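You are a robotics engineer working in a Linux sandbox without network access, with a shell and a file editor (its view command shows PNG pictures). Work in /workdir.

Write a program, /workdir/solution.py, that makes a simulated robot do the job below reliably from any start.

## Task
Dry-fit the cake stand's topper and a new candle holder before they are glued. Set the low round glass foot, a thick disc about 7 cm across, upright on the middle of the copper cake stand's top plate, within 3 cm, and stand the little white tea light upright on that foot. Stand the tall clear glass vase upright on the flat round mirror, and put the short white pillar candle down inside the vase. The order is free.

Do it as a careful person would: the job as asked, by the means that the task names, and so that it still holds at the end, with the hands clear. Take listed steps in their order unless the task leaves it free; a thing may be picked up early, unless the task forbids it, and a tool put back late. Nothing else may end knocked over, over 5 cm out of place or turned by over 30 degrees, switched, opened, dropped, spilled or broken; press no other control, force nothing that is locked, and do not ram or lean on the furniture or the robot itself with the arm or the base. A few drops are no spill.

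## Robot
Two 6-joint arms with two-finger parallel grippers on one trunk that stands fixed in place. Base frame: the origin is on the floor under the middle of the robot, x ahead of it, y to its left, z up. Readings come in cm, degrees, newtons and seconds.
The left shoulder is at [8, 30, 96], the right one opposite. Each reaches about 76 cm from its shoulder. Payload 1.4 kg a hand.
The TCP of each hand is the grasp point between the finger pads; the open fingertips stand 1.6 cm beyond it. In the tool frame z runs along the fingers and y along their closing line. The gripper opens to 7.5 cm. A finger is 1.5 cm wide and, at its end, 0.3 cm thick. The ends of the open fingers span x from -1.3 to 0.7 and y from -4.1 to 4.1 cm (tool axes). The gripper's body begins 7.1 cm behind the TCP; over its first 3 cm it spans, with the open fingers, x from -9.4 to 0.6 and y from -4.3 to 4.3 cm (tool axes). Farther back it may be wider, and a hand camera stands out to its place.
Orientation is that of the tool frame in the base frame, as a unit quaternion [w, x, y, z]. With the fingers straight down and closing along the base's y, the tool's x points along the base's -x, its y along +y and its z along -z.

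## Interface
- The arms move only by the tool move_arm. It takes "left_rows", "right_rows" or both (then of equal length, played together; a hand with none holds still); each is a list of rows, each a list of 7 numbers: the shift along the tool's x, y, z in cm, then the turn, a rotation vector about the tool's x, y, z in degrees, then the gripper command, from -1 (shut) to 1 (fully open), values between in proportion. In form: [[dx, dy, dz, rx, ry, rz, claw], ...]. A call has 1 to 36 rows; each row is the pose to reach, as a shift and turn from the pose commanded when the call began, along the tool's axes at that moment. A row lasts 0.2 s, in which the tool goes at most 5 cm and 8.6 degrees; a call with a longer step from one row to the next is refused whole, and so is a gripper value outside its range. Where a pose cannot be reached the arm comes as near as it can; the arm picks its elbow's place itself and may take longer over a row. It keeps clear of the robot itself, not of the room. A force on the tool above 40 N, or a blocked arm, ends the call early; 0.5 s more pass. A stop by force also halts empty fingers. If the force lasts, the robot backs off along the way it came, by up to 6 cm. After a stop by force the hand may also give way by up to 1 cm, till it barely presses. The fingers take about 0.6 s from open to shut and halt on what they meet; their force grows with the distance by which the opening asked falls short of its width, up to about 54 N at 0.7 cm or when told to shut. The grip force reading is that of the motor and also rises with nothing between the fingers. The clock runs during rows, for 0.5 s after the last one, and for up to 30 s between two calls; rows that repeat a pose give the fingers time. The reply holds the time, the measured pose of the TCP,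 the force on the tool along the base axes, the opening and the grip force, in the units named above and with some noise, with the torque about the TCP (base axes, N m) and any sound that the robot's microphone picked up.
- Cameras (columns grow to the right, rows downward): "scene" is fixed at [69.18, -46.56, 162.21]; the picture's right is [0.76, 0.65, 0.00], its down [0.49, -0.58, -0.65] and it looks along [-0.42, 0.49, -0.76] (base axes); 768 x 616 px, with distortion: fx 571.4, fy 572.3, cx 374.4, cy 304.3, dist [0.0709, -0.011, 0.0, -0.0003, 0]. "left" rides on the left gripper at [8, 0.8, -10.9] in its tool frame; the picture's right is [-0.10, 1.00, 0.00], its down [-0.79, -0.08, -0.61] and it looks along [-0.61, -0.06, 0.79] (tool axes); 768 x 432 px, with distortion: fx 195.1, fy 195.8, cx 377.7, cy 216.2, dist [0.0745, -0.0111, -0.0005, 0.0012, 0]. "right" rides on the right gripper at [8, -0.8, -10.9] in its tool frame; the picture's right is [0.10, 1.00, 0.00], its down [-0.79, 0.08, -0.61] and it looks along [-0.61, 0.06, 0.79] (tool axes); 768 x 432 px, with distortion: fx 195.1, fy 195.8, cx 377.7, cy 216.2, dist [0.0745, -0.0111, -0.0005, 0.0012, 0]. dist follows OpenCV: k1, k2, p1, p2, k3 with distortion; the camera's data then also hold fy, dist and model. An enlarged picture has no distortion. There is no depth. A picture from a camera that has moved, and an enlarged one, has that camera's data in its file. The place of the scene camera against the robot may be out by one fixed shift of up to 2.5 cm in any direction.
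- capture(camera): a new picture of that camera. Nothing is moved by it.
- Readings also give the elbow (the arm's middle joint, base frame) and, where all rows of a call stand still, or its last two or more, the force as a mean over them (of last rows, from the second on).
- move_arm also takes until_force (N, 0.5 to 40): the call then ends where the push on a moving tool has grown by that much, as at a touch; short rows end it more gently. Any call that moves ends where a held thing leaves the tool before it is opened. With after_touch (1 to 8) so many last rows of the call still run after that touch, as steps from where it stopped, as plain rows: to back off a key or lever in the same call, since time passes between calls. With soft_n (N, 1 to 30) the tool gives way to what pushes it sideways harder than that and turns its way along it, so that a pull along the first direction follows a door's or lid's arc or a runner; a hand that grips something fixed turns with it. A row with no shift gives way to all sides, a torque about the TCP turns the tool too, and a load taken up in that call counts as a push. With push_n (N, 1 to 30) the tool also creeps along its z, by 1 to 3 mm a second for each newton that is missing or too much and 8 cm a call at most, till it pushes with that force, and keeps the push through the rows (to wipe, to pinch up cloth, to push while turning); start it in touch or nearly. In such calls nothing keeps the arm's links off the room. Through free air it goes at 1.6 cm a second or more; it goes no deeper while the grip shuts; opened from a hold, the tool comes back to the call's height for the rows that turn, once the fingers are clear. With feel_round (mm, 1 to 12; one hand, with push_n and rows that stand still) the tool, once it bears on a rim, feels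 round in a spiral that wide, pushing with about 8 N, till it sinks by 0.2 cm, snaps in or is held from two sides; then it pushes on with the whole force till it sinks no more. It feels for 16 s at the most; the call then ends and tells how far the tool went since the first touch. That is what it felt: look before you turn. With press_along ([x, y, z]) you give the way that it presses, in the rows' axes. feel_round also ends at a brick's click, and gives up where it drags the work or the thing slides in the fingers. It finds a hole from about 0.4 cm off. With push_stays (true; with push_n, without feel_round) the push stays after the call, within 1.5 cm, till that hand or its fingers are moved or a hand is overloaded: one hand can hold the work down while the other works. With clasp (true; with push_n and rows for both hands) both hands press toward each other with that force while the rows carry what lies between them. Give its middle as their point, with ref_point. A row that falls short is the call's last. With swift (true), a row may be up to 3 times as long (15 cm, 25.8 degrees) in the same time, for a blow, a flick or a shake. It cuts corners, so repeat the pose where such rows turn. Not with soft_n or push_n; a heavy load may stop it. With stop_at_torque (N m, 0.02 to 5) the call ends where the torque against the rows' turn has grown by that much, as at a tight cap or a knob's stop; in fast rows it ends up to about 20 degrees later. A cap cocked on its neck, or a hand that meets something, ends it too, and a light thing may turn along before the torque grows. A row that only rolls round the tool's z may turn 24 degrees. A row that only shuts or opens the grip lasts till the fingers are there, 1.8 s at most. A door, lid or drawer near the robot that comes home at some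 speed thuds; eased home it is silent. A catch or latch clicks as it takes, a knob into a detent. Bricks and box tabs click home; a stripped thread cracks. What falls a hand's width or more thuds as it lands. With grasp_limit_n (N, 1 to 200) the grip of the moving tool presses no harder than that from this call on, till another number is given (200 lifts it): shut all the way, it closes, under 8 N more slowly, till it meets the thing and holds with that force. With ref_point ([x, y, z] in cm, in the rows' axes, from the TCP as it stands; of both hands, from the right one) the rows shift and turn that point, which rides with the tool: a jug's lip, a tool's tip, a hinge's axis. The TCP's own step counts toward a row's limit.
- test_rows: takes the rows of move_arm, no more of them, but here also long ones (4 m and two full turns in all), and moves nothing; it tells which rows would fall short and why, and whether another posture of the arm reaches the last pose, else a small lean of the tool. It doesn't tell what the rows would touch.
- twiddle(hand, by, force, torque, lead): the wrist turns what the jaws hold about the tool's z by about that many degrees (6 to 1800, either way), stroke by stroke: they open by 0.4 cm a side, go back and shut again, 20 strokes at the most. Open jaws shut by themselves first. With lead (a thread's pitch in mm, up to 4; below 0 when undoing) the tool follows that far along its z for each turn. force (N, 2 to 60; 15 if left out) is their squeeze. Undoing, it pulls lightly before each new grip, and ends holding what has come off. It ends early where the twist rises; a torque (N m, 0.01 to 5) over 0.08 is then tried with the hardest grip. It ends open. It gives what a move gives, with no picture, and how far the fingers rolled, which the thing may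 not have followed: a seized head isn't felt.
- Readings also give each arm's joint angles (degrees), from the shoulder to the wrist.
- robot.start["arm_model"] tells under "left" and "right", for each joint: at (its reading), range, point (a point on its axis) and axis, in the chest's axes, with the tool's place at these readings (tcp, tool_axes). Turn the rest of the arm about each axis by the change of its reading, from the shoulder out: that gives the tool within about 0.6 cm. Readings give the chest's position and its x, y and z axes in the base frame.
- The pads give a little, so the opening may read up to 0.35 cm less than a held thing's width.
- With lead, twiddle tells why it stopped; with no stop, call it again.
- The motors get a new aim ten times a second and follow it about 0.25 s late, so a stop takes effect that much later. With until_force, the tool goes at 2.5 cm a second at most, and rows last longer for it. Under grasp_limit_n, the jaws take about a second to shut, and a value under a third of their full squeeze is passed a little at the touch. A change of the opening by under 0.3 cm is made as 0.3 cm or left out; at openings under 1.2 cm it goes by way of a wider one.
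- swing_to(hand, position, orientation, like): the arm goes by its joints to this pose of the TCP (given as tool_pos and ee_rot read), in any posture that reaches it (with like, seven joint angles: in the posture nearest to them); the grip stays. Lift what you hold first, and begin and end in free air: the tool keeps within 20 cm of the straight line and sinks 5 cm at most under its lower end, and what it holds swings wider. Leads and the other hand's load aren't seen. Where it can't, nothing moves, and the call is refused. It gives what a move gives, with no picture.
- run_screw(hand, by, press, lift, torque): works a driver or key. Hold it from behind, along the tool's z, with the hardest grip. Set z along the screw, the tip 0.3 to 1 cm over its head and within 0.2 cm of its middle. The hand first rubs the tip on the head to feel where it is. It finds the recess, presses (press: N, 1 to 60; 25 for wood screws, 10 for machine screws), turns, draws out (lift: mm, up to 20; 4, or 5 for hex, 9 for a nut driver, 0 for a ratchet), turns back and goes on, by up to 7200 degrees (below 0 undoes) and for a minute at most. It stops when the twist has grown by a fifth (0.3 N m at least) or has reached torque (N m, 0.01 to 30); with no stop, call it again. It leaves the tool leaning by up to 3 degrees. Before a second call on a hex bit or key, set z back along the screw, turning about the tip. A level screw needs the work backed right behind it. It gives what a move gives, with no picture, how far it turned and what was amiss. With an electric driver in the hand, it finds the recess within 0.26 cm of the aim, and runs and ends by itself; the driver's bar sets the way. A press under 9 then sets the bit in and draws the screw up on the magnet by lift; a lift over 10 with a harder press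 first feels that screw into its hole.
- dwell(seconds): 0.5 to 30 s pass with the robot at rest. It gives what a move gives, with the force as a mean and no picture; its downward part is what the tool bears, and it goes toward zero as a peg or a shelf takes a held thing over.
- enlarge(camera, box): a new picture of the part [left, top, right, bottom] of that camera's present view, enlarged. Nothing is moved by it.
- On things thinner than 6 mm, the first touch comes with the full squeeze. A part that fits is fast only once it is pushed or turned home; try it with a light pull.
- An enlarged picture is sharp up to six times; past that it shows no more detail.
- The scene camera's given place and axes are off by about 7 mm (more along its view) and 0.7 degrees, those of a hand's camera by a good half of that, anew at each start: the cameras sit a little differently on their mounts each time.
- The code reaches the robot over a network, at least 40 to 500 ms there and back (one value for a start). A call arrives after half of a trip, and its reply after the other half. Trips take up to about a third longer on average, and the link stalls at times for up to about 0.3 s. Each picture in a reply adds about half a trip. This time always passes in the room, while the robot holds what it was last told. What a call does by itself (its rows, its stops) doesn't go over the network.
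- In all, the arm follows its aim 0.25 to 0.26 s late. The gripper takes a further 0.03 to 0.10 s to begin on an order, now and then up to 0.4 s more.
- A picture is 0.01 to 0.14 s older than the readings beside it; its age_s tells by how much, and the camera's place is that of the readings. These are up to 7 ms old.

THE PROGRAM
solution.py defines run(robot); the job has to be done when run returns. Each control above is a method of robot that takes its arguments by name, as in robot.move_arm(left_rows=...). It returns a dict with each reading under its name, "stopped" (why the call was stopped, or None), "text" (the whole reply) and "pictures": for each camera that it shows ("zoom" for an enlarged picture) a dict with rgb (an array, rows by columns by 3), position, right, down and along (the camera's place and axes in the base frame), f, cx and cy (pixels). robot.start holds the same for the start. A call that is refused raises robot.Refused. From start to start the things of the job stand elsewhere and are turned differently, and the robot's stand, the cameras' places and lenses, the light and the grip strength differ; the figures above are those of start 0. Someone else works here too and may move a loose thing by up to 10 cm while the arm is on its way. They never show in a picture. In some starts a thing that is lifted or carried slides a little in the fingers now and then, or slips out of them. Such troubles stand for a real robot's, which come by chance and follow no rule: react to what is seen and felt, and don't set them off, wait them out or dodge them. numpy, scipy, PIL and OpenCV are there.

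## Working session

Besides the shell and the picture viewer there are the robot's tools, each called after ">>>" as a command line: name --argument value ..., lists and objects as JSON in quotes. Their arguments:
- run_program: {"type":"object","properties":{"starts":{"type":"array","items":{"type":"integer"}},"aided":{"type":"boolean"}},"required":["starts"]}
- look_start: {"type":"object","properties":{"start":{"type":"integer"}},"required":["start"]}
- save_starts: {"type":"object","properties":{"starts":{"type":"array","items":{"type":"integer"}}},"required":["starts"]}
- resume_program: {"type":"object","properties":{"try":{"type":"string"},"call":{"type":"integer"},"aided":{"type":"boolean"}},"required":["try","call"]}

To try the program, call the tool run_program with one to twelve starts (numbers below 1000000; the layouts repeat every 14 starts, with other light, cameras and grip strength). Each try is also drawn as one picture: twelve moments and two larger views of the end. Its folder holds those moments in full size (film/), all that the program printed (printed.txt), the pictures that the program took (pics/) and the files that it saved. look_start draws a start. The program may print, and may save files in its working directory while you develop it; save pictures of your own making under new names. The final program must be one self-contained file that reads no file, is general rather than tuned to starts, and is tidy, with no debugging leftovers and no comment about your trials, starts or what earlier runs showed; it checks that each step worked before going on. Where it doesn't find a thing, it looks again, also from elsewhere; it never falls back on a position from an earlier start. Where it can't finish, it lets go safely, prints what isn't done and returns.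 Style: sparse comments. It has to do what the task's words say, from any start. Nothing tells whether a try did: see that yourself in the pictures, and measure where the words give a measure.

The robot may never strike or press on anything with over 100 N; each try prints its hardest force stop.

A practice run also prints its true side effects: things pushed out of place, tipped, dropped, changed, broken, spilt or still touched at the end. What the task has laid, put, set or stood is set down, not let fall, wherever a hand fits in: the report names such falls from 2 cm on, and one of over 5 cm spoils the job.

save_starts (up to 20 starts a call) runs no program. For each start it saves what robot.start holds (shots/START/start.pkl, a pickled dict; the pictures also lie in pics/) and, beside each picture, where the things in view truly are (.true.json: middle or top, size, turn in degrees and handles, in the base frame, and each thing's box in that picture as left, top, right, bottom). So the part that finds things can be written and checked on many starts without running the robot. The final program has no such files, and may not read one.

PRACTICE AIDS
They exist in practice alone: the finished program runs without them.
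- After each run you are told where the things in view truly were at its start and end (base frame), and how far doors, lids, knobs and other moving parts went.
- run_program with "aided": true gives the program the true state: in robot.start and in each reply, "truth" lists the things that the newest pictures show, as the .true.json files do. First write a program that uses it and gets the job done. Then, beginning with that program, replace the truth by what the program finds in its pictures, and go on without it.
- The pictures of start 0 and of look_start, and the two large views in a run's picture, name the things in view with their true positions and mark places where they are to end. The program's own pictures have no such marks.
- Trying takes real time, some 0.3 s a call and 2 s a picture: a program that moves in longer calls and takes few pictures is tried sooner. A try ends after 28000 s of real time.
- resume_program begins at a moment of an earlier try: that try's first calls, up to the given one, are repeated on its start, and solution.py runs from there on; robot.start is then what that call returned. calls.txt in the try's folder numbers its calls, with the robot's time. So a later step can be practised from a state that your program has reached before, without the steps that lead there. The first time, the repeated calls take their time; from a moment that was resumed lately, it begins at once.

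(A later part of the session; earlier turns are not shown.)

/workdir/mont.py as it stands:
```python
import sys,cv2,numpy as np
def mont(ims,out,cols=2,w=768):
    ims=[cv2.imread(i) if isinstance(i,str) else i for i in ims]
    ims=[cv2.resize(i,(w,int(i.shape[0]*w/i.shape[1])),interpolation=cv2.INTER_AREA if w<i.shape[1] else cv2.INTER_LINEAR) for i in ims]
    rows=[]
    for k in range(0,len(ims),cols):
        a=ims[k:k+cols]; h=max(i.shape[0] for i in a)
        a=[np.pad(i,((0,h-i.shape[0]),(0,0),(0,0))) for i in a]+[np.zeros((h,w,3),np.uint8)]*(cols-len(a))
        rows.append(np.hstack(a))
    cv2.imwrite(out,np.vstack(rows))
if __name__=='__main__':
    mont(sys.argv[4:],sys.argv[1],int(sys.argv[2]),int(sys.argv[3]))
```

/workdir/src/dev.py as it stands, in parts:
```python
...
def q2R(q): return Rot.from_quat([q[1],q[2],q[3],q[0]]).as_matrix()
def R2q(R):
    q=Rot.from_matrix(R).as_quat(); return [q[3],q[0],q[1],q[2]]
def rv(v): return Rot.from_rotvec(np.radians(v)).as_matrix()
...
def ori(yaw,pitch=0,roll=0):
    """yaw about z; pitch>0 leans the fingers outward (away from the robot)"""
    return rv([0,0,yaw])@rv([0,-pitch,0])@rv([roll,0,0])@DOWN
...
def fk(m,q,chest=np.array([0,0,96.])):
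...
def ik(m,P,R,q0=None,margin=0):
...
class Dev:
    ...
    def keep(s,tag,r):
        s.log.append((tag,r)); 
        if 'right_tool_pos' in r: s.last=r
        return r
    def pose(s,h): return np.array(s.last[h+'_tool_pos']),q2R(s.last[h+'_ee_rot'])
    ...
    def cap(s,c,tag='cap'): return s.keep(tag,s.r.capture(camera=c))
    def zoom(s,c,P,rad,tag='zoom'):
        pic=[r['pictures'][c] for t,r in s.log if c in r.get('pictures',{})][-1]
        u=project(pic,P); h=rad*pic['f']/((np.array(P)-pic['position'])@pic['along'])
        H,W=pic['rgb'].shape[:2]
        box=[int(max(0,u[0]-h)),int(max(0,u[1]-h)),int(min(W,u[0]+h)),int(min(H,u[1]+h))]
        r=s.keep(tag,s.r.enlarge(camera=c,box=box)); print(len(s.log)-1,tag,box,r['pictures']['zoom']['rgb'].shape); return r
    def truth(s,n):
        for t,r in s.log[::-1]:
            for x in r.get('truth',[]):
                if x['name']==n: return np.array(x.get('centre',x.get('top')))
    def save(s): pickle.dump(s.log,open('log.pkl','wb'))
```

View /workdir/v/a.png

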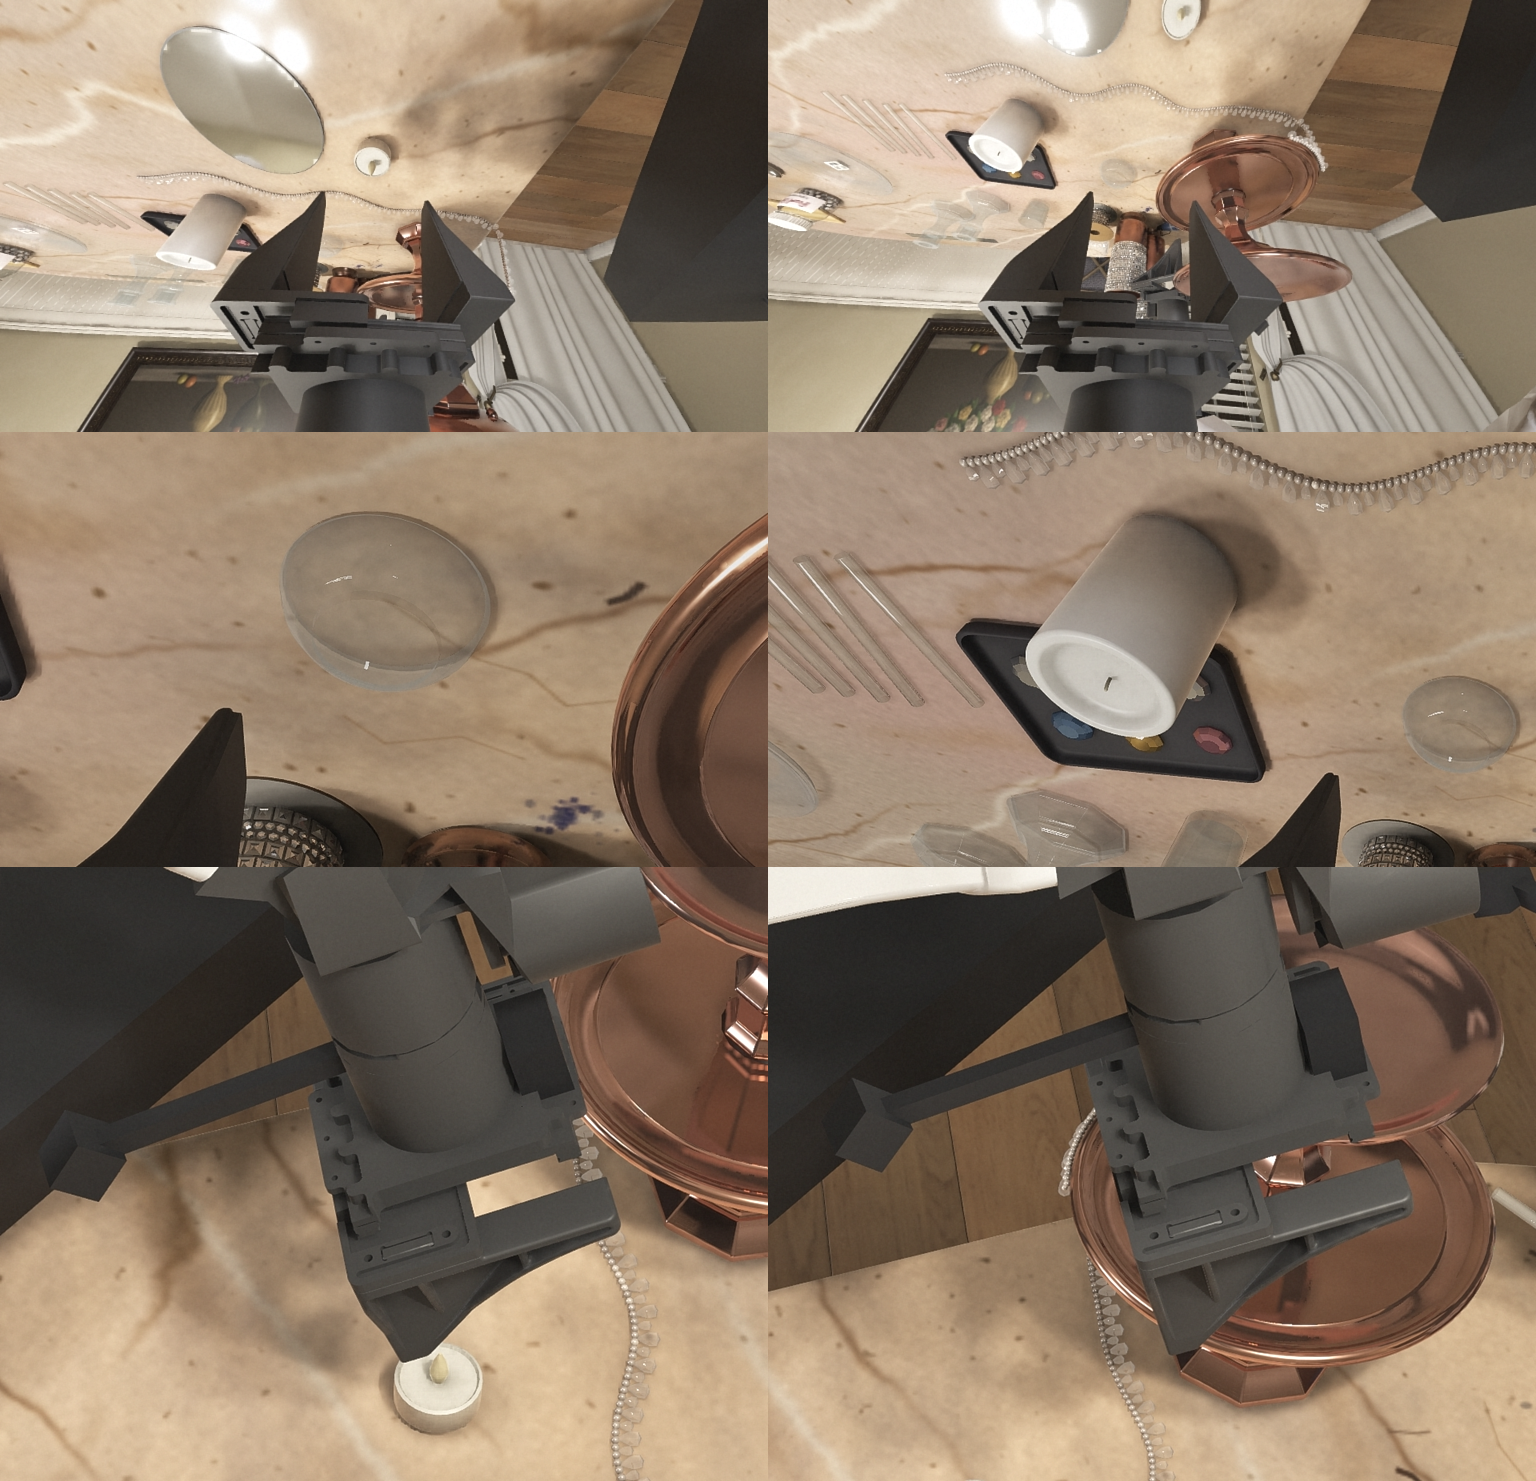

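```bash
cd /workdir; cat > reach.py <<'E'
import sys; sys.path.insert(0,'src')
from dev import *
m=pickle.load(open('shots/0/start.pkl','rb'))['arm_model']['right']
# zero-config geometry
q=[0,0,0,90,90,90,0]
p,R,pts,axs=fk(m,q); print(p,R.round(3),pts.round(2),axs.round(3),sep='\n')
for spin in (0,90):
  print('spin',spin,'min pitch; rows z, cols radius')
  print('    ',*['%4d'%r for r in range(24,76,4)])
  for z in (77,84,90,94,98,101,104,107,110,115):
    row=[]
    for r in range(24,76,4):
        best=-1
        for pitch in range(0,91,5):
            R=ori(0,pitch)@rv([0,0,spin])
            q,e=ik(m,np.array([6+r,-30,z]),R,[0,40,0,60,50,90,spin*0.9],margin=2)
            if e<0.1: best=pitch;break
        row.append(best)
    print('%4d'%z,*['%4d'%x for x in row])
E
time python3 reach.py
```

```text
[ 28.1076032  -29.99435467 104.36923441]
[[-1. -0. -0.]
 [-0.  1.  0.]
 [ 0.  0. -1.]]
[[  6.   -30.    91.91]
 [  8.   -29.99  96.  ]
 [  8.   -29.99  96.  ]
 [  8.   -30.   122.4 ]
 [ 32.5  -30.   128.4 ]
 [ 36.46 -30.   120.99]
 [ 32.51 -30.   117.47]]
[[ 0.  0.  1.]
 [-0.  1.  0.]
 [ 0.  0.  0.]
 [-0.  1. -0.]
 [-0.  1.  0.]
 [-1. -0. -0.]
 [-0.  0. -1.]]
spin 0 min pitch; rows z, cols radius
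       24   28   32   36   40   44   48   52   56   60   64   68   72
  77    0    0    0    0    0    0    0   10   20   30   40   50   60
  84    0    0    0    0    0    0    5   10   20   30   40   50   60
  90    0    0    0    0    0    0   10   15   25   35   45   55   65
  94    0    0    0    0    0    5   10   20   30   40   45   55   65
  98    0    0    0    0    5   10   15   25   35   40   50   60   70
 101    0    0    5    5   10   15   20   30   35   45   55   60   75
 104    5    5   10   10   15   20   25   35   40   50   55   65   75
 107   15   15   15   15   20   25   30   40   45   55   60   70   80
 110   20   20   20   25   25   30   35   40   50   55   65   75   85
 115   35   30   30   35   35   40   45   50   55   65   70   80   90
spin 90 min pitch; rows z, cols radius
       24   28   32   36   40   44   48   52   56   60   64   68   72
  77    0    0    0    0    0    0    0    0   10   20   30   40   55
  84    0    0    0    0    0    0    0    5   10   20   30   40   55
  90    0    0    0    0    0    0    0    5   15   25   35   45   55
  94    0    0    0    0    0    0    5   10   20   30   35   45   60
  98    0    0    0    0    0    5   10   15   25   30   40   50   60
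 101    0    0    0    5    5   10   15   20   25   35   45   55   65
 104    5    5    5   10   10   15   20   25   30   40   45   55   65
 107   15   10   10   15   15   20   25   30   35   45   50   60   70
 110   20   20   20   20   20   25   25   35   40   45   55   65   75
 115   30   30   30   30   30   30   35   40   50   55   60   70   85
real	0m25.366s
user	0m25.460s
sys	0m0.052s
```

```bash
cd /workdir; cat >> src/dev.py <<'E'
def aik(h,P,R):
    """analytic joint angles (right-arm sign convention), or None"""
    b=np.array([6.,30. if h=='left' else -30.,96.])
    W=P+R@np.array([-4.4,0,-16.62])-b
    j1=np.arctan2(W[1],W[0]); u=np.array([np.cos(j1),np.sin(j1),0]); n=np.array([-u[1],u[0],0]); a=R[:,2]
    lean=np.arctan2(a@u,-a[2]); j5=np.arcsin(np.clip(a@n,-1,1))
    r=W@u-2-7.41*np.sin(lean); z=W[2]+7.41*np.cos(lean)
    L1,L2=26.4,np.hypot(24.5,6); D=np.hypot(r,z)
    c=(L1*L1+L2*L2-D*D)/(2*L1*L2)
    if abs(c)>1: return None
    el=np.pi-np.arccos(c)
    j2=np.arctan2(r,z)-np.arctan2(L2*np.sin(el),L1+L2*np.cos(el))
    j3=el+np.arctan2(6,24.5)
    j4=np.pi-j2-j3-lean
    x0=-(u*np.cos(lean)+np.array([0,0,1])*np.sin(lean)); y0=np.cross(a,x0)
    j6=np.arctan2(R[:,0]@y0,R[:,0]@x0)
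    return np.degrees([j1,j2,0,j3,j4,np.pi/2-j5,j6])
class Dev2(Dev):
    def __init__(s,robot):
        super().__init__(robot); s.cmd={h:s.pose(h) for h in('left','right')}
    def show(s,tag,h,res):
        P,R=s.cmd[h]; p2,r2=s.pose(h); res['cmd']=dict(s.cmd)
        print(len(s.log)-1,tag,h,'t',res['time'],'cmd',np.round(P,2),'err',np.round(p2-P,2),'rot',np.round(np.degrees(Rot.from_matrix(r2@R.T).as_rotvec()),1),'F',res[h+'_wrist_force'],'w',res[h+'_grip_width'],res[h+'_grip_force'],res['stopped'] or '',flush=True)
    def swing(s,h,P,R,tag='swing'):
        res=s.keep(tag,s.r.swing_to(hand=h,position=[float(x) for x in P],orientation=[float(x) for x in R2q(R)]))
        s.cmd[h]=(np.array(P,float),R); s.show(tag,h,res); return res
    def go(s,h,P=None,R=None,g=None,step=4.,ang=7.,hold=0,tag='',**kw):
        p,r=s.cmd[h]
        P=p if P is None else np.array(P,float); R=r if R is None else R
        q=aik(h,P,R)
        if q is None or q[4]>88 or q[3]<15: print('UNREACHABLE',P,q)
        if g is not None: s.grip[h]=g
        d=r.T@(P-p); w=np.degrees(Rot.from_matrix(r.T@R).as_rotvec())
        n=int(max(1,np.ceil(np.linalg.norm(d)/step),np.ceil(np.linalg.norm(w)/ang)))
        rows=[[*(d*k/n),*(w*k/n),s.grip[h]] for k in range(1,n+1)]
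        rows+= [rows[-1]]*hold
        res=s.keep(tag or 'go',s.r.move_arm(**{h+'_rows':[[float(x) for x in a] for a in rows]},**kw))
        s.cmd[h]=(P,R)
        s.show(tag,h,res)
        if res['stopped']: s.cmd[h]=s.pose(h)
        return res
    def by(s,h,d,**kw): return s.go(h,s.cmd[h][0]+np.array(d,float),**kw)
    def thing(s,n):
        for t,r in s.log[::-1]:
            for x in r.get('truth',[]):
                if x['name']==n: return x
def yawto(h,T): return np.degrees(np.arctan2(T[1]-(30 if h=='left' else -30),T[0]-6))
E
cat > t.py <<'E'
import sys; sys.path.insert(0,'src')
from dev import *
for t,r in pickle.load(open('runs/003_start0/log.pkl','rb')):
    if 'right_tool_pos' in r:
        for h in ('right','left') if t=='start' else ('right',):
            print(h,aik(h,np.array(r[h+'_tool_pos']),q2R(r[h+'_ee_rot'])).round(1),r[h+'_joint angles'])
E
python3 t.py
cat > src/e2.py <<'E'
def run(robot):
    d=Dev2(robot); h='right'
    try:
        C=d.truth('short pillar candle'); V=d.truth('glass vase')
        d.go(h,[30,-30,101],ori(0,15))
        yc=yawto(h,C); yv=yawto(h,V); pit=25
        d.swing(h,[34,-18,101],ori(yc,pit))
        d.go(h,[C[0],C[1],92],ori(yc,pit))
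        d.cap(h); d.zoom(h,C,9)
        d.go(h,[C[0],C[1],86.0])
        d.cap(h); d.zoom(h,C+[0,0,4],6); d.cap('scene'); d.zoom('scene',C+[0,0,4],8)
        d.go(h,g=-1,hold=3)
        print(d.thing('short pillar candle'))
        d.by(h,[0,0,4]); d.cap('scene'); print(d.thing('short pillar candle')); d.zoom('scene',C+[0,0,8],8)
        d.go(h,[44,-12,100]); d.go(h,[43,-16,105.5],ori(yv,pit))
        d.go(h,[V[0],V[1],105.5],ori(yv,pit))
        for k in range(3):
            d.cap('scene'); c=d.thing('short pillar candle'); print(c)
            e=V-c['centre']; e[2]=0
            d.by(h,e)
        d.cap(h); d.zoom(h,V+[0,0,12],9); d.cap('scene'); d.zoom('scene',V+[0,0,12],12)
        for k in range(16):
            r=d.by(h,[0,0,-1],hold=2)
            d.cap('scene'); c=d.thing('short pillar candle'); v=d.thing('glass vase'); print(c,v)
            if r['right_wrist_force'][2]>15 or r['stopped']: break
            e=np.array(v['centre'])-c['centre']; e[2]=0
            d.cmd[h]=(d.cmd[h][0],d.cmd[h][1])
            if np.linalg.norm(e)>0.25: d.by(h,e*0.7)
        d.zoom('scene',V+[0,0,9],8); d.cap(h); d.zoom(h,V+[0,0,9],9)
        d.go(h,g=0.7,hold=4)
        d.cap('scene'); print(d.thing('short pillar candle'),d.thing('glass vase'))
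        d.by(h,[0,0,9])
    finally: d.save()
E
cat src/dev.py src/e2.py > solution.py
```

```text
right [ -0.2   8.    0.  118.3  53.7  89.5  -0.2] [-0.2, 8.0, 0.0, 118.3, 53.7, 89.6, -0.2]
left [-0.1 51.9  0.  50.7 77.  89.7  0.3] [0.0, 51.8, 0.0, 50.8, 76.8, 90.3, -0.3]
right [  0.3  -6.2   0.  101.1  75.5  89.7   0.2] [0.4, -6.2, 0.0, 101.0, 75.6, 89.7, 0.2]
right [32.8 21.1  0.  68.7 79.9 90.9  3.2] [32.8, 21.0, 0.0, 68.9, 79.8, 90.9, 3.2]
right [47.7 26.8  0.  70.2 68.4 90.3  0.1] [47.8, 26.8, 0.0, 70.3, 68.4, 90.3, 0.1]
right [48.  29.2  0.  95.2 40.1 90.1  0.2] [48.0, 29.1, 0.0, 95.3, 40.0, 90.1, 0.2]
right [47.7 27.5  0.  71.2 67.1 90.  -0.4] [47.7, 27.5, 0.0, 71.1, 67.2, 90.0, -0.3]
right [44.8 56.8  0.  18.7 89.4 89.6 -0.9] [44.8, 56.4, 0.0, 19.4, 89.1, 89.7, -0.9]
right [44.7 56.4  0.  20.7 87.1 89.8 -0.9] [44.7, 57.0, 0.0, 19.4, 87.8, 89.8, -0.9]
right [44.6 57.5  0.  19.1 87.5 89.7 -1. ] [44.6, 58.2, 0.0, 17.7, 88.3, 89.8, -1.0]
right [43.6 57.7  0.  21.6 85.9 89.7 -0.9] [43.6, 57.4, 0.0, 22.2, 85.6, 89.8, -1.0]
right [42.2 58.8  0.  18.2 87.  89.7 -1. ] [42.2, 58.1, 0.0, 19.6, 86.3, 89.7, -1.0]
right [41.8 58.7  0.  17.8 86.7 89.6 -1.2] [41.9, 58.5, 0.0, 18.0, 86.6, 89.7, -1.1]
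```

>>> run_program --starts '[4]' --aided true

```text
start 4: the program ran to its end; ended at 52 s after 69 calls; force stops 0; side effects: glass vase is still touched; picture: runs/004_start4/film.png
truly, at the start (base frame, cm): glass foot middle [46.5, 4.7, 77.2], turned -144.0 degrees; cake stand's top plate top [34.8, 16.8, 97.6], turned -45.0 degrees; tea light middle [33.3, -2.1, 77.8], turned 149.0 degrees; glass foot's top top [46.5, 4.7, 78.5], turned -144.0 degrees; glass vase middle [49.8, -29.3, 85.0], turned -37.0 degrees; round mirror top [38.9, -10.6, 76.3], turned -45.0 degrees; short pillar candle middle [53.2, -3.5, 80.7], turned -127.0 degrees; loaded glue stick middle [43.2, 32.2, 77.6], slid to 0.0 (shut 0.0, open 9.6); glue gun switch middle [46.7, 33.8, 79.0], slid to 0.6 (shut 0.0, open 0.6); cake stand middle [34.9, 16.6, 87.5], turned -45.0 degrees; glue gun middle [51.6, 35.7, 77.3], turned -9.0 degrees; glue gun trigger middle [49.7, 35.2, 77.3], turned to -0.0 degrees (shut 0.0, open 17.0); wire stand middle [55.8, 32.2, 77.4], turned to -0.0 degrees (shut 0.0, open 75.0); tall candle holder middle [61.5, 33.4, 87.8], turned -5.0 degrees; short candle holder middle [60.9, 24.4, 85.8], turned -25.0 degrees; round mirror middle [38.9, -10.6, 76.1], turned -45.0 degrees
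truly, at the end (base frame, cm): glass foot middle [46.5, 4.7, 77.2], turned -144.0 degrees; cake stand's top plate top [34.8, 16.8, 97.6], turned -45.0 degrees; tea light middle [33.3, -2.1, 77.8], turned 149.0 degrees; glass foot's top top [46.5, 4.7, 78.5], turned -144.0 degrees; glass vase middle [47.5, -29.1, 87.9], turned -38.0 degrees; round mirror top [38.9, -10.6, 76.3], turned -45.0 degrees; short pillar candle middle [46.9, -29.4, 84.5], turned -160.0 degrees; loaded glue stick middle [43.2, 32.2, 77.6], slid to 0.0 (shut 0.0, open 9.6); glue gun switch middle [46.7, 33.8, 79.0], slid to 0.6 (shut 0.0, open 0.6); cake stand middle [34.9, 16.6, 87.5], turned -45.0 degrees; glue gun middle [51.6, 35.7, 77.3], turned -9.0 degrees; glue gun trigger middle [49.7, 35.2, 77.3], turned to -0.0 degrees (shut 0.0, open 17.0); wire stand middle [55.8, 32.2, 77.4], turned to -0.0 degrees (shut 0.0, open 75.0); tall candle holder middle [61.5, 33.4, 87.8], turned -5.0 degrees; short candle holder middle [60.9, 24.4, 85.8], turned -25.0 degrees; bead trim middle [38.3, 3.5, 77.2]
truly, parts that move: loaded glue stick slides from 0 (shut) to 96 (open) mm: 0 at the start, 0 to 0 on the way, 0 at the end; glue gun switch slides from 0 (shut) to 6 (open) mm: 6 at the start, 6 to 6 on the way, 6 at the end; glue gun trigger turns from 0 (shut) to 17 (open) degrees: -0 at the start, -0 to -0 on the way, -0 at the end; wire stand turns from 0 (shut) to 75 (open) degrees: -0 at the start, -0 to -0 on the way, -0 at the end
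.4, -29.3, 87.5], 'size': [5.8, 5.8, 9.4], 'yaw': -156.0, 'tilt': 0, 'foot_top_z': [82.8, 92.2]} {'name': 'glass vase', 'centre': [50.0, -29.3, 85.1], 'size': [8.2, 8.2, 18.0], 'yaw': -37.0, 'tilt': 2, 'foot_top_z': [75.9, 94.3]}
54  right t 36.9 cmd [ 50.22 -28.9   92.5 ] err [ 0.14 -0.25  0.5 ] rot [-0.3 -0.1 -0.2] F [4.1, 0.3, 3.1] w 5.26 51.4 
55  right t 38.1 cmd [ 50.22 -28.9   91.5 ] err [ 0.05 -0.29  1.4 ] rot [-0.3 -0.4 -0.2] F [2.7, -0.7, 8.5] w 5.26 51.4 
{'name': 'short pillar candle', 'centre': [50.2, -29.3, 87.4], 'size': [5.8, 5.8, 9.4], 'yaw': -156.0, 'tilt': 0, 'foot_top_z': [82.6, 92.1]} {'name': 'glass vase', 'centre': [49.9, -29.3, 85.0], 'size': [8.2, 8.2, 18.0], 'yaw': -37.0, 'tilt': 1, 'foot_top_z': [76.0, 94.1]}
57  right t 39.1 cmd [ 50.01 -28.9   91.5 ] err [ 0.15 -0.27  1.4 ] rot [-0.2 -0.8 -0.1] F [2.0, -0.8, 6.9] w 5.26 51.4 
58  right t 40.3 cmd [ 50.01 -28.9   90.5 ] err [ 0.14 -0.29  2.31] rot [-0.3 -1.2 -0.2] F [2.0, -0.3, 12.3] w 5.26 50.6 
{'name': 'short pillar candle', 'centre': [50.2, -29.3, 87.3], 'size': [5.8, 5.8, 9.4], 'yaw': -156.0, 'tilt': 1, 'foot_top_z': [82.6, 92.1]} {'name': 'glass vase', 'centre': [49.9, -29.3, 85.0], 'size': [8.2, 8.2, 18.0], 'yaw': -37.0, 'tilt': 0, 'foot_top_z': [76.0, 94.0]}
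60  right t 41.4 cmd [ 49.8 -28.9  90.5] err [ 0.3  -0.29  2.33] rot [-0.3 -1.7 -0.2] F [2.8, -0.3, 10.7] w 5.26 51.3 
61  right t 42.6 cmd [ 49.8 -28.9  89.5] err [ 0.49 -0.26  3.32] rot [-0.3 -2.7 -0.2] F [-0.5, 0.3, 14.2] w 5.27 52.2 
{'name': 'short pillar candle', 'centre': [50.5, -29.3, 87.4], 'size': [5.8, 5.8, 9.4], 'yaw': -156.0, 'tilt': 3, 'foot_top_z': [82.5, 92.3]} {'name': 'glass vase', 'centre': [49.9, -29.2, 85.0], 'size': [8.2, 8.2, 18.0], 'yaw': -37.0, 'tilt': 0, 'foot_top_z': [76.0, 94.0]}
63  right t 43.6 cmd [ 49.38 -28.83  89.5 ] err [ 0.89 -0.32  3.33] rot [-0.3 -3.7 -0.2] F [-0.3, 0.6, 14.3] w 5.28 52.4 
64 zoom [144, 245, 262, 363] (614, 768, 3)
66 zoom [234, 83, 515, 364] (435, 768, 3)
67  right t 50.6 cmd [ 49.38 -28.83  89.5 ] err [ 0.87 -0.31  3.37] rot [-0.2 -3.8 -0.5] F [0.3, -1.1, 11.4] w 5.3 0.1 
{'name': 'short pillar candle', 'centre': [50.4, -29.2, 87.4], 'size': [5.8, 5.8, 9.4], 'yaw': -157.0, 'tilt': 3, 'foot_top_z': [82.5, 92.3]} {'name': 'glass vase', 'centre': [49.9, -29.2, 85.0], 'size': [8.2, 8.2, 18.0], 'yaw': -37.0, 'tilt': 0, 'foot_top_z': [76.0, 94.0]}
69  right t 52.0 cmd [ 49.38 -28.83  98.5 ] err [-1.09 -0.24 -1.86] rot [-0.2  4.  -0.2] F [-7.0, 0.1, -7.6] w 5.88 0.0
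```

```bash
cd /workdir; sed -e "s/'size': \[[^]]*\], //g; s/'name': //g" runs/004_start4/printed.txt | cut -c1-260 | head -62; P=runs/004_start4/pics; ls $P/*zoom.png; python3 mont.py v/a.png 3 600 $(ls $P/*zoom.png)
```

```text
1  right t 1.5 cmd [ 30. -30. 101.] err [-0.01  0.23 -0.31] rot [-0.   0.5  0.2] F [-1.9, -1.8, -4.8] w 7.5 0.0 
2 swing right t 2.6 cmd [ 34. -18. 101.] err [-0.25 -0.28 -0.11] rot [-0.3  0.4 -0.7] F [-2.6, -2.9, -1.7] w 7.5 0.0 
3  right t 4.6 cmd [53.2 -3.5 92. ] err [-0.02 -0.13  0.53] rot [ 0.4 -0.2  0.3] F [-11.8, -7.0, -3.5] w 7.5 0.0 
5 zoom [289, 6, 476, 193] (435, 768, 3)
6  right t 5.9 cmd [53.2 -3.5 86. ] err [0.2  0.02 0.57] rot [ 0.4 -0.2  0.3] F [5.6, 3.0, 1.9] w 7.5 0.1 
8 zoom [297, 105, 463, 271] (435, 768, 3)
10 zoom [226, 410, 363, 546] (614, 768, 3)
11  right t 8.3 cmd [53.2 -3.5 86. ] err [0.11 0.08 0.45] rot [ 0.3 -0.1  0.1] F [3.9, 1.3, 2.8] w 5.35 57.2 
{'short pillar candle', 'centre': [53.3, -3.5, 80.7], 'yaw': -127.0, 'tilt': 1, 'foot_top_z': [76.0, 85.5]}
12  right t 9.1 cmd [53.2 -3.5 90. ] err [-0.46 -0.27 -0.73] rot [-0.5  1.5  0.1] F [-12.5, -6.5, -4.6] w 5.35 56.7 
{'short pillar candle', 'centre': [52.5, -3.9, 83.5], 'yaw': -127.0, 'tilt': 2, 'foot_top_z': [78.7, 88.4]}
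14 zoom [222, 384, 362, 524] (614, 768, 3)
15  right t 11.1 cmd [ 44. -12. 100.] err [-0.14  0.   -0.95] rot [-1.   1.6 -0.1] F [2.8, 2.4, -1.6] w 5.35 56.6 
16  right t 12.7 cmd [ 43.  -16.  105.5] err [-0.25  0.16 -1.31] rot [-0.5  2.5  0.7] F [0.5, -0.6, -4.2] w 5.35 56.3 
17  right t 14.1 cmd [ 49.8 -29.3 105.5] err [-0.39 -0.1  -0.53] rot [-0.3  1.3 -0.3] F [-10.0, 0.3, -8.6] w 5.35 56.7 
{'short pillar candle', 'centre': [49.1, -29.5, 99.4], 'yaw': -156.0, 'tilt': 1, 'foot_top_z': [94.6, 104.2]}
19  right t 15.1 cmd [ 50.5 -29.1 105.5] err [-0.43 -0.35 -0.59] rot [-0.2  1.5 -0.4] F [-12.0, 0.3, -10.9] w 5.35 56.7 
{'short pillar candle', 'centre': [49.8, -29.4, 99.3], 'yaw': -156.0, 'tilt': 2, 'foot_top_z': [94.5, 104.1]}
21  right t 16.1 cmd [ 50.5 -29.  105.5] err [-0.41 -0.28 -0.51] rot [-0.3  1.5 -0.2] F [-5.9, -0.7, -5.8] w 5.35 57.0 
{'short pillar candle', 'centre': [49.8, -29.4, 99.4], 'yaw': -156.0, 'tilt': 2, 'foot_top_z': [94.5, 104.2]}
23  right t 17.1 cmd [ 50.5 -28.9 105.5] err [-0.4  -0.36 -0.51] rot [-0.3  1.5 -0.2] F [-5.1, -0.5, -4.0] w 5.35 56.4 
25 zoom [278, 25, 484, 231] (435, 768, 3)
27 zoom [110, 195, 290, 376] (614, 768, 3)
28  right t 19.0 cmd [ 50.5 -28.9 104.5] err [-0.25 -0.33 -0.94] rot [-0.3  2.4 -0.2] F [4.5, -0.5, 0.4] w 5.35 56.5 
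{'short pillar candle', 'centre': [49.9, -29.4, 97.9], 'yaw': -156.0, 'tilt': 3, 'foot_top_z': [93.0, 102.8]} {'glass vase', 'centre': [49.8, -29.3, 85.0], 'yaw': -37.0, 'tilt': 0, 'foot_top_z': [76.0, 94.0]}
30  right t 20.4 cmd [ 50.5 -28.9 103.5] err [-0.28 -0.34 -1.39] rot [-0.3  3.  -0.2] F [7.0, -1.0, 0.4] w 5.35 56.8 
{'short pillar candle', 'centre': [49.8, -29.4, 96.4], 'yaw': -156.0, 'tilt': 3, 'foot_top_z': [91.5, 101.3]} {'glass vase', 'centre': [49.8, -29.3, 85.0], 'yaw': -37.0, 'tilt': 0, 'foot_top_z': [76.0, 94.0]}
32  right t 21.8 cmd [ 50.5 -28.9 102.5] err [-0.29 -0.34 -1.24] rot [-0.3  2.7 -0.2] F [5.4, -0.4, 0.8] w 5.35 56.7 
{'short pillar candle', 'centre': [49.8, -29.4, 95.6], 'yaw': -156.0, 'tilt': 3, 'foot_top_z': [90.7, 100.5]} {'glass vase', 'centre': [49.8, -29.3, 85.0], 'yaw': -37.0, 'tilt': 0, 'foot_top_z': [76.0, 94.0]}
34  right t 23.2 cmd [ 50.5 -28.9 101.5] err [-0.31 -0.32 -1.37] rot [-0.3  2.8 -0.2] F [5.0, -1.3, -1.4] w 5.35 56.6 
{'short pillar candle', 'centre': [49.8, -29.4, 94.4], 'yaw': -156.0, 'tilt': 3, 'foot_top_z': [89.5, 99.3]} {'glass vase', 'centre': [49.8, -29.3, 85.0], 'yaw': -37.0, 'tilt': 0, 'foot_top_z': [76.0, 94.0]}
36  right t 24.6 cmd [ 50.5 -28.9 100.5] err [-0.27 -0.3  -1.27] rot [-0.3  2.7 -0.2] F [5.4, -0.6, 1.5] w 5.35 57.0 
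{'short pillar candle', 'centre': [49.9, -29.4, 93.6], 'yaw': -156.0, 'tilt': 3, 'foot_top_z': [88.7, 98.4]} {'glass vase', 'centre': [49.8, -29.3, 85.0], 'yaw': -37.0, 'tilt': 0, 'foot_top_z': [76.0, 94.0]}
38  right t 26.0 cmd [ 50.5 -28.9  99.5] err [-0.28 -0.3  -1.27] rot [-0.3  2.8 -0.2] F [5.4, -0.2, 0.2] w 5.35 56.5 
{'short pillar candle', 'centre': [49.8, -29.4, 92.6], 'yaw': -156.0, 'tilt': 3, 'foot_top_z': [87.7, 97.4]} {'glass vase', 'centre': [49.8, -29.3, 85.0], 'yaw': -37.0, 'tilt': 0, 'foot_top_z': [76.0, 94.0]}
40  right t 27.4 cmd [ 50.5 -28.9  98.5] err [-0.32 -0.31 -1.25] rot [-0.3  2.8 -0.2] F [5.0, -1.1, -1.4] w 5.35 56.7 
{'short pillar candle', 'centre': [49.8, -29.3, 91.6], 'yaw': -156.0, 'tilt': 3, 'foot_top_z': [86.7, 96.5]} {'glass vase', 'centre': [49.8, -29.3, 85.0], 'yaw': -37.0, 'tilt': 0, 'foot_top_z': [76.0, 94.0]}
42  right t 28.8 cmd [ 50.5 -28.9  97.5] err [-0.34 -0.28 -1.36] rot [-0.3  2.8 -0.2] F [5.5, -0.7, -1.4] w 5.35 56.8 
{'short pillar candle', 'centre': [49.7, -29.3, 90.5], 'yaw': -156.0, 'tilt': 3, 'foot_top_z': [85.6, 95.4]} {'glass vase', 'centre': [49.8, -29.3, 85.0], 'yaw': -37.0, 'tilt': 0, 'foot_top_z': [76.0, 94.0]}
44  right t 30.2 cmd [ 50.5 -28.9  96.5] err [-0.38 -0.29 -1.32] rot [-0.3  2.8 -0.2] F [6.2, 0.3, -0.8] w 5.35 56.6 
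{'short pillar candle', 'centre': [49.7, -29.3, 89.5], 'yaw': -156.0, 'tilt': 3, 'foot_top_z': [84.6, 94.4]} {'glass vase', 'centre': [49.8, -29.3, 85.0], 'yaw': -37.0, 'tilt': 0, 'foot_top_z': [76.0, 94.0]}
46  right t 31.7 cmd [ 50.5 -28.9  95.5] err [-0.44 -0.28 -1.29] rot [-0.3  2.8 -0.2] F [5.0, -0.7, -1.1] w 5.35 56.5 
{'short pillar candle', 'centre': [49.6, -29.3, 88.5], 'yaw': -156.0, 'tilt': 3, 'foot_top_z': [83.6, 93.4]} {'glass vase', 'centre': [49.8, -29.3, 85.0], 'yaw': -37.0, 'tilt': 0, 'foot_top_z': [76.0, 94.0]}
48  right t 33.1 cmd [ 50.5 -28.9  94.5] err [-0.48 -0.29 -1.17] rot [-0.3  2.7 -0. ] F [4.3, 0.3, -0.8] w 5.35 56.7 
{'short pillar candle', 'centre': [49.6, -29.3, 87.7], 'yaw': -156.0, 'tilt': 3, 'foot_top_z': [82.8, 92.6]} {'glass vase', 'centre': [49.8, -29.3, 85.0], 'yaw': -37.0, 'tilt': 0, 'foot_top_z': [76.0, 94.0]}
50  right t 34.5 cmd [ 50.5 -28.9  93.5] err [-0.33 -0.27 -0.32] rot [-0.3  1.7 -0.2] F [4.8, -0.8, 2.6] w 5.27 51.7 
{'short pillar candle', 'centre': [49.9, -29.3, 87.5], 'yaw': -156.0, 'tilt': 2, 'foot_top_z': [82.7, 92.4]} {'glass vase', 'centre': [49.8, -29.3, 85.0], 'yaw': -37.0, 'tilt': 0, 'foot_top_z': [76.0, 94.1]}
52  right t 35.9 cmd [ 50.5 -28.9  92.5] err [ 0.07 -0.26  0.56] rot [-0.3  0.  -0.2] F [3.8, 0.1, 4.2] w 5.32 55.1 
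{'short pillar candle', 'centre': [50.4, -29.3, 87.5], 'yaw': -156.0, 'tilt': 0, 'foot_top_z': [82.8, 92.2]} {'glass vase', 'centre': [50.0, -29.3, 85.1], 'yaw': -37.0, 'tilt': 2, 'foot_top_z': [75.9, 94.3]}
54  right t 36.9 cmd [ 50.22 -28.9   92.5 ] err [ 0.14 -0.25  0.5 ] rot [-0.3 -0.1 -0.2] F [4.1, 0.3, 3.1] w 5.26 51.4 
55  right t 38.1 cmd [ 50.22 -28.9   91.5 ] err [ 0.05 -0.29  1.4 ] rot [-0.3 -0.4 -0.2] F [2.7, -0.7, 8.5] w 5.26 51.4 
{'short pillar candle', 'centre': [50.2, -29.3, 87.4], 'yaw': -156.0, 'tilt': 0, 'foot_top_z': [82.6, 92.1]} {'glass vase', 'centre': [49.9, -29.3, 85.0], 'yaw': -37.0, 'tilt': 1, 'foot_top_z': [76.0, 94.1]}
57  right t 39.1 cmd [ 50.01 -28.9   91.5 ] err [ 0.15 -0.27  1.4 ] rot [-0.2 -0.8 -0.1] F [2.0, -0.8, 6.9] w 5.26 51.4 
58  right t 40.3 cmd [ 50.01 -28.9   90.5 ] err [ 0.14 -0.29  2.31] rot [-0.3 -1.2 -0.2] F [2.0, -0.3, 12.3] w 5.26 50.6 
{'short pillar candle', 'centre': [50.2, -29.3, 87.3], 'yaw': -156.0, 'tilt': 1, 'foot_top_z': [82.6, 92.1]} {'glass vase', 'centre': [49.9, -29.3, 85.0], 'yaw': -37.0, 'tilt': 0, 'foot_top_z': [76.0, 94.0]}
60  right t 41.4 cmd [ 49.8 -28.9  90.5] err [ 0.3  -0.29  2.33] rot [-0.3 -1.7 -0.2] F [2.8, -0.3, 10.7] w 5.26 51.3 
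61  right t 42.6 cmd [ 49.8 -28.9  89.5] err [ 0.49 -0.26  3.32] rot [-0.3 -2.7 -0.2] F [-0.5, 0.3, 14.2] w 5.27 52.2 
{'short pillar candle', 'centre': [50.5, -29.3, 87.4], 'yaw': -156.0, 'tilt': 3, 'foot_top_z': [82.5, 92.3]} {'glass vase', 'centre': [49.9, -29.2, 85.0], 'yaw': -37.0, 'tilt': 0, 'foot_top_z': [76.0, 94.0]}
63  right t 43.6 cmd [ 49.38 -28.83  89.5 ] err [ 0.89 -0.32  3.33] rot [-0.3 -3.7 -0.2] F [-0.3, 0.6, 14.3] w 5.28 52.4 
64 zoom [144, 245, 262, 363] (614, 768, 3)
66 zoom [234, 83, 515, 364] (435, 768, 3)
67  right t 50.6 cmd [ 49.38 -28.83  89.5 ] err [ 0.87 -0.31  3.37] rot [-0.2 -3.8 -0.5] F [0.3, -1.1, 11.4] w 5.3 0.1 
runs/004_start4/pics/005_zoom.png
runs/004_start4/pics/009_zoom.png
runs/004_start4/pics/011_zoom.png
runs/004_start4/pics/015_zoom.png
runs/004_start4/pics/026_zoom.png
runs/004_start4/pics/028_zoom.png
runs/004_start4/pics/065_zoom.png
runs/004_start4/pics/067_zoom.png
```

View /workdir/v/a.png

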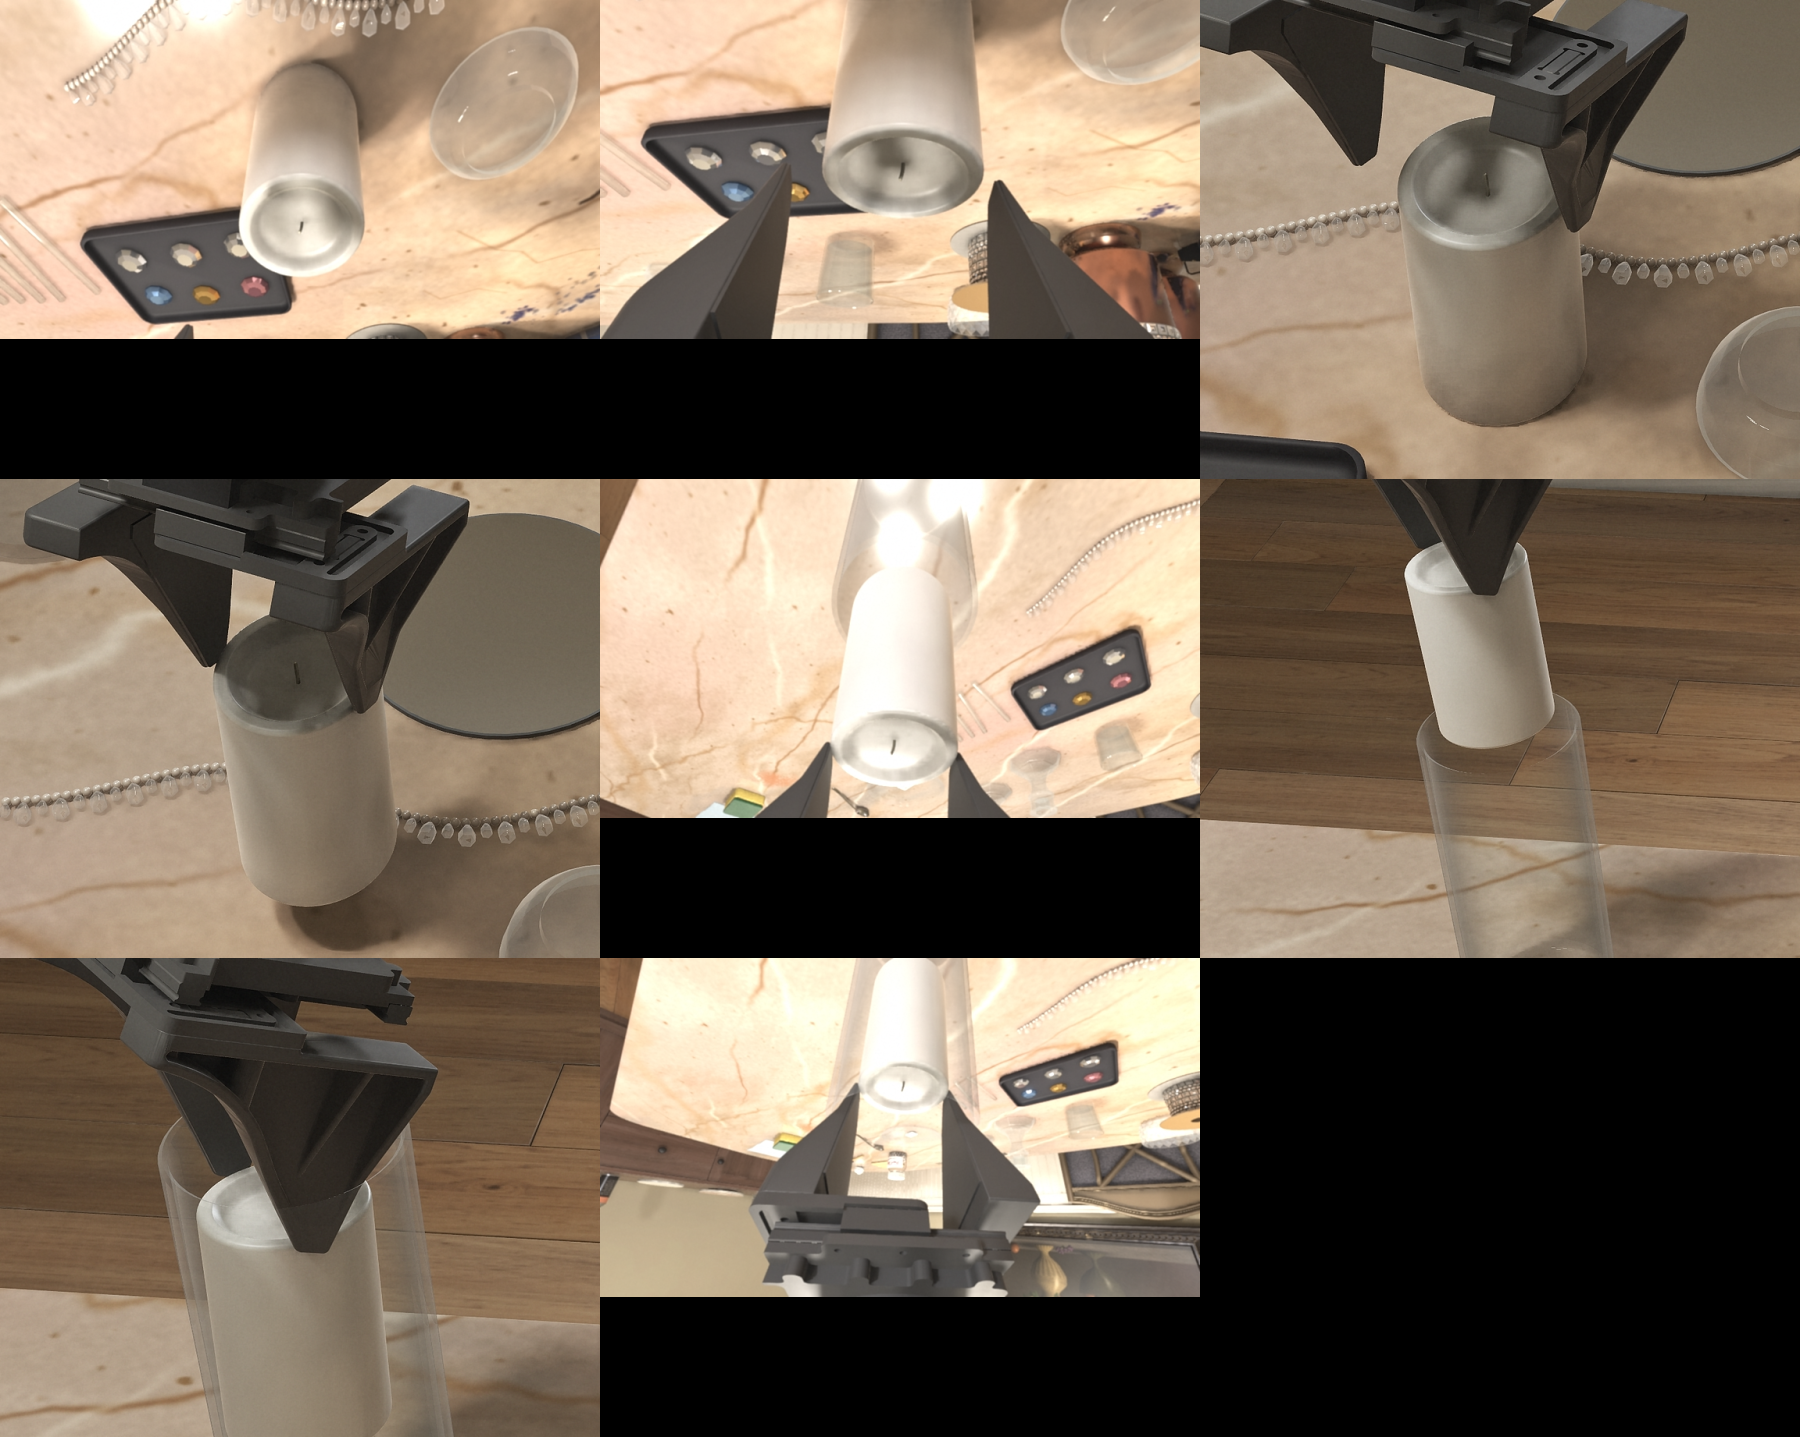

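```bash
cd /workdir; sed -n 44,52p runs/004_start4/calls.txt
cat > src/e3.py <<'E'
def run(robot):
    d=Dev2(robot); h='right'
    d.cmd[h]=(np.array([50.5,-28.9,95.5]),ori(1,25))
    try:
        r=d.go(h,g=0.65,hold=4); print(r['text'])
        d.cap('scene'); print(d.thing('short pillar candle'),d.thing('glass vase'))
        d.go(h,g=0.3,hold=2)
        d.by(h,[0,0,7])
        d.cap('scene'); print(d.thing('short pillar candle'),d.thing('glass vase'))
        d.zoom('scene',d.truth('glass vase'),12)
    finally: d.save()
E
cat src/dev.py src/e3.py > solution.py
```

```text
44 30.2 s move_arm
45 30.4 s capture
46 31.7 s move_arm
47 31.8 s capture
48 33.1 s move_arm
49 33.2 s capture
50 34.5 s move_arm
51 34.6 s capture
52 35.9 s move_arm
```

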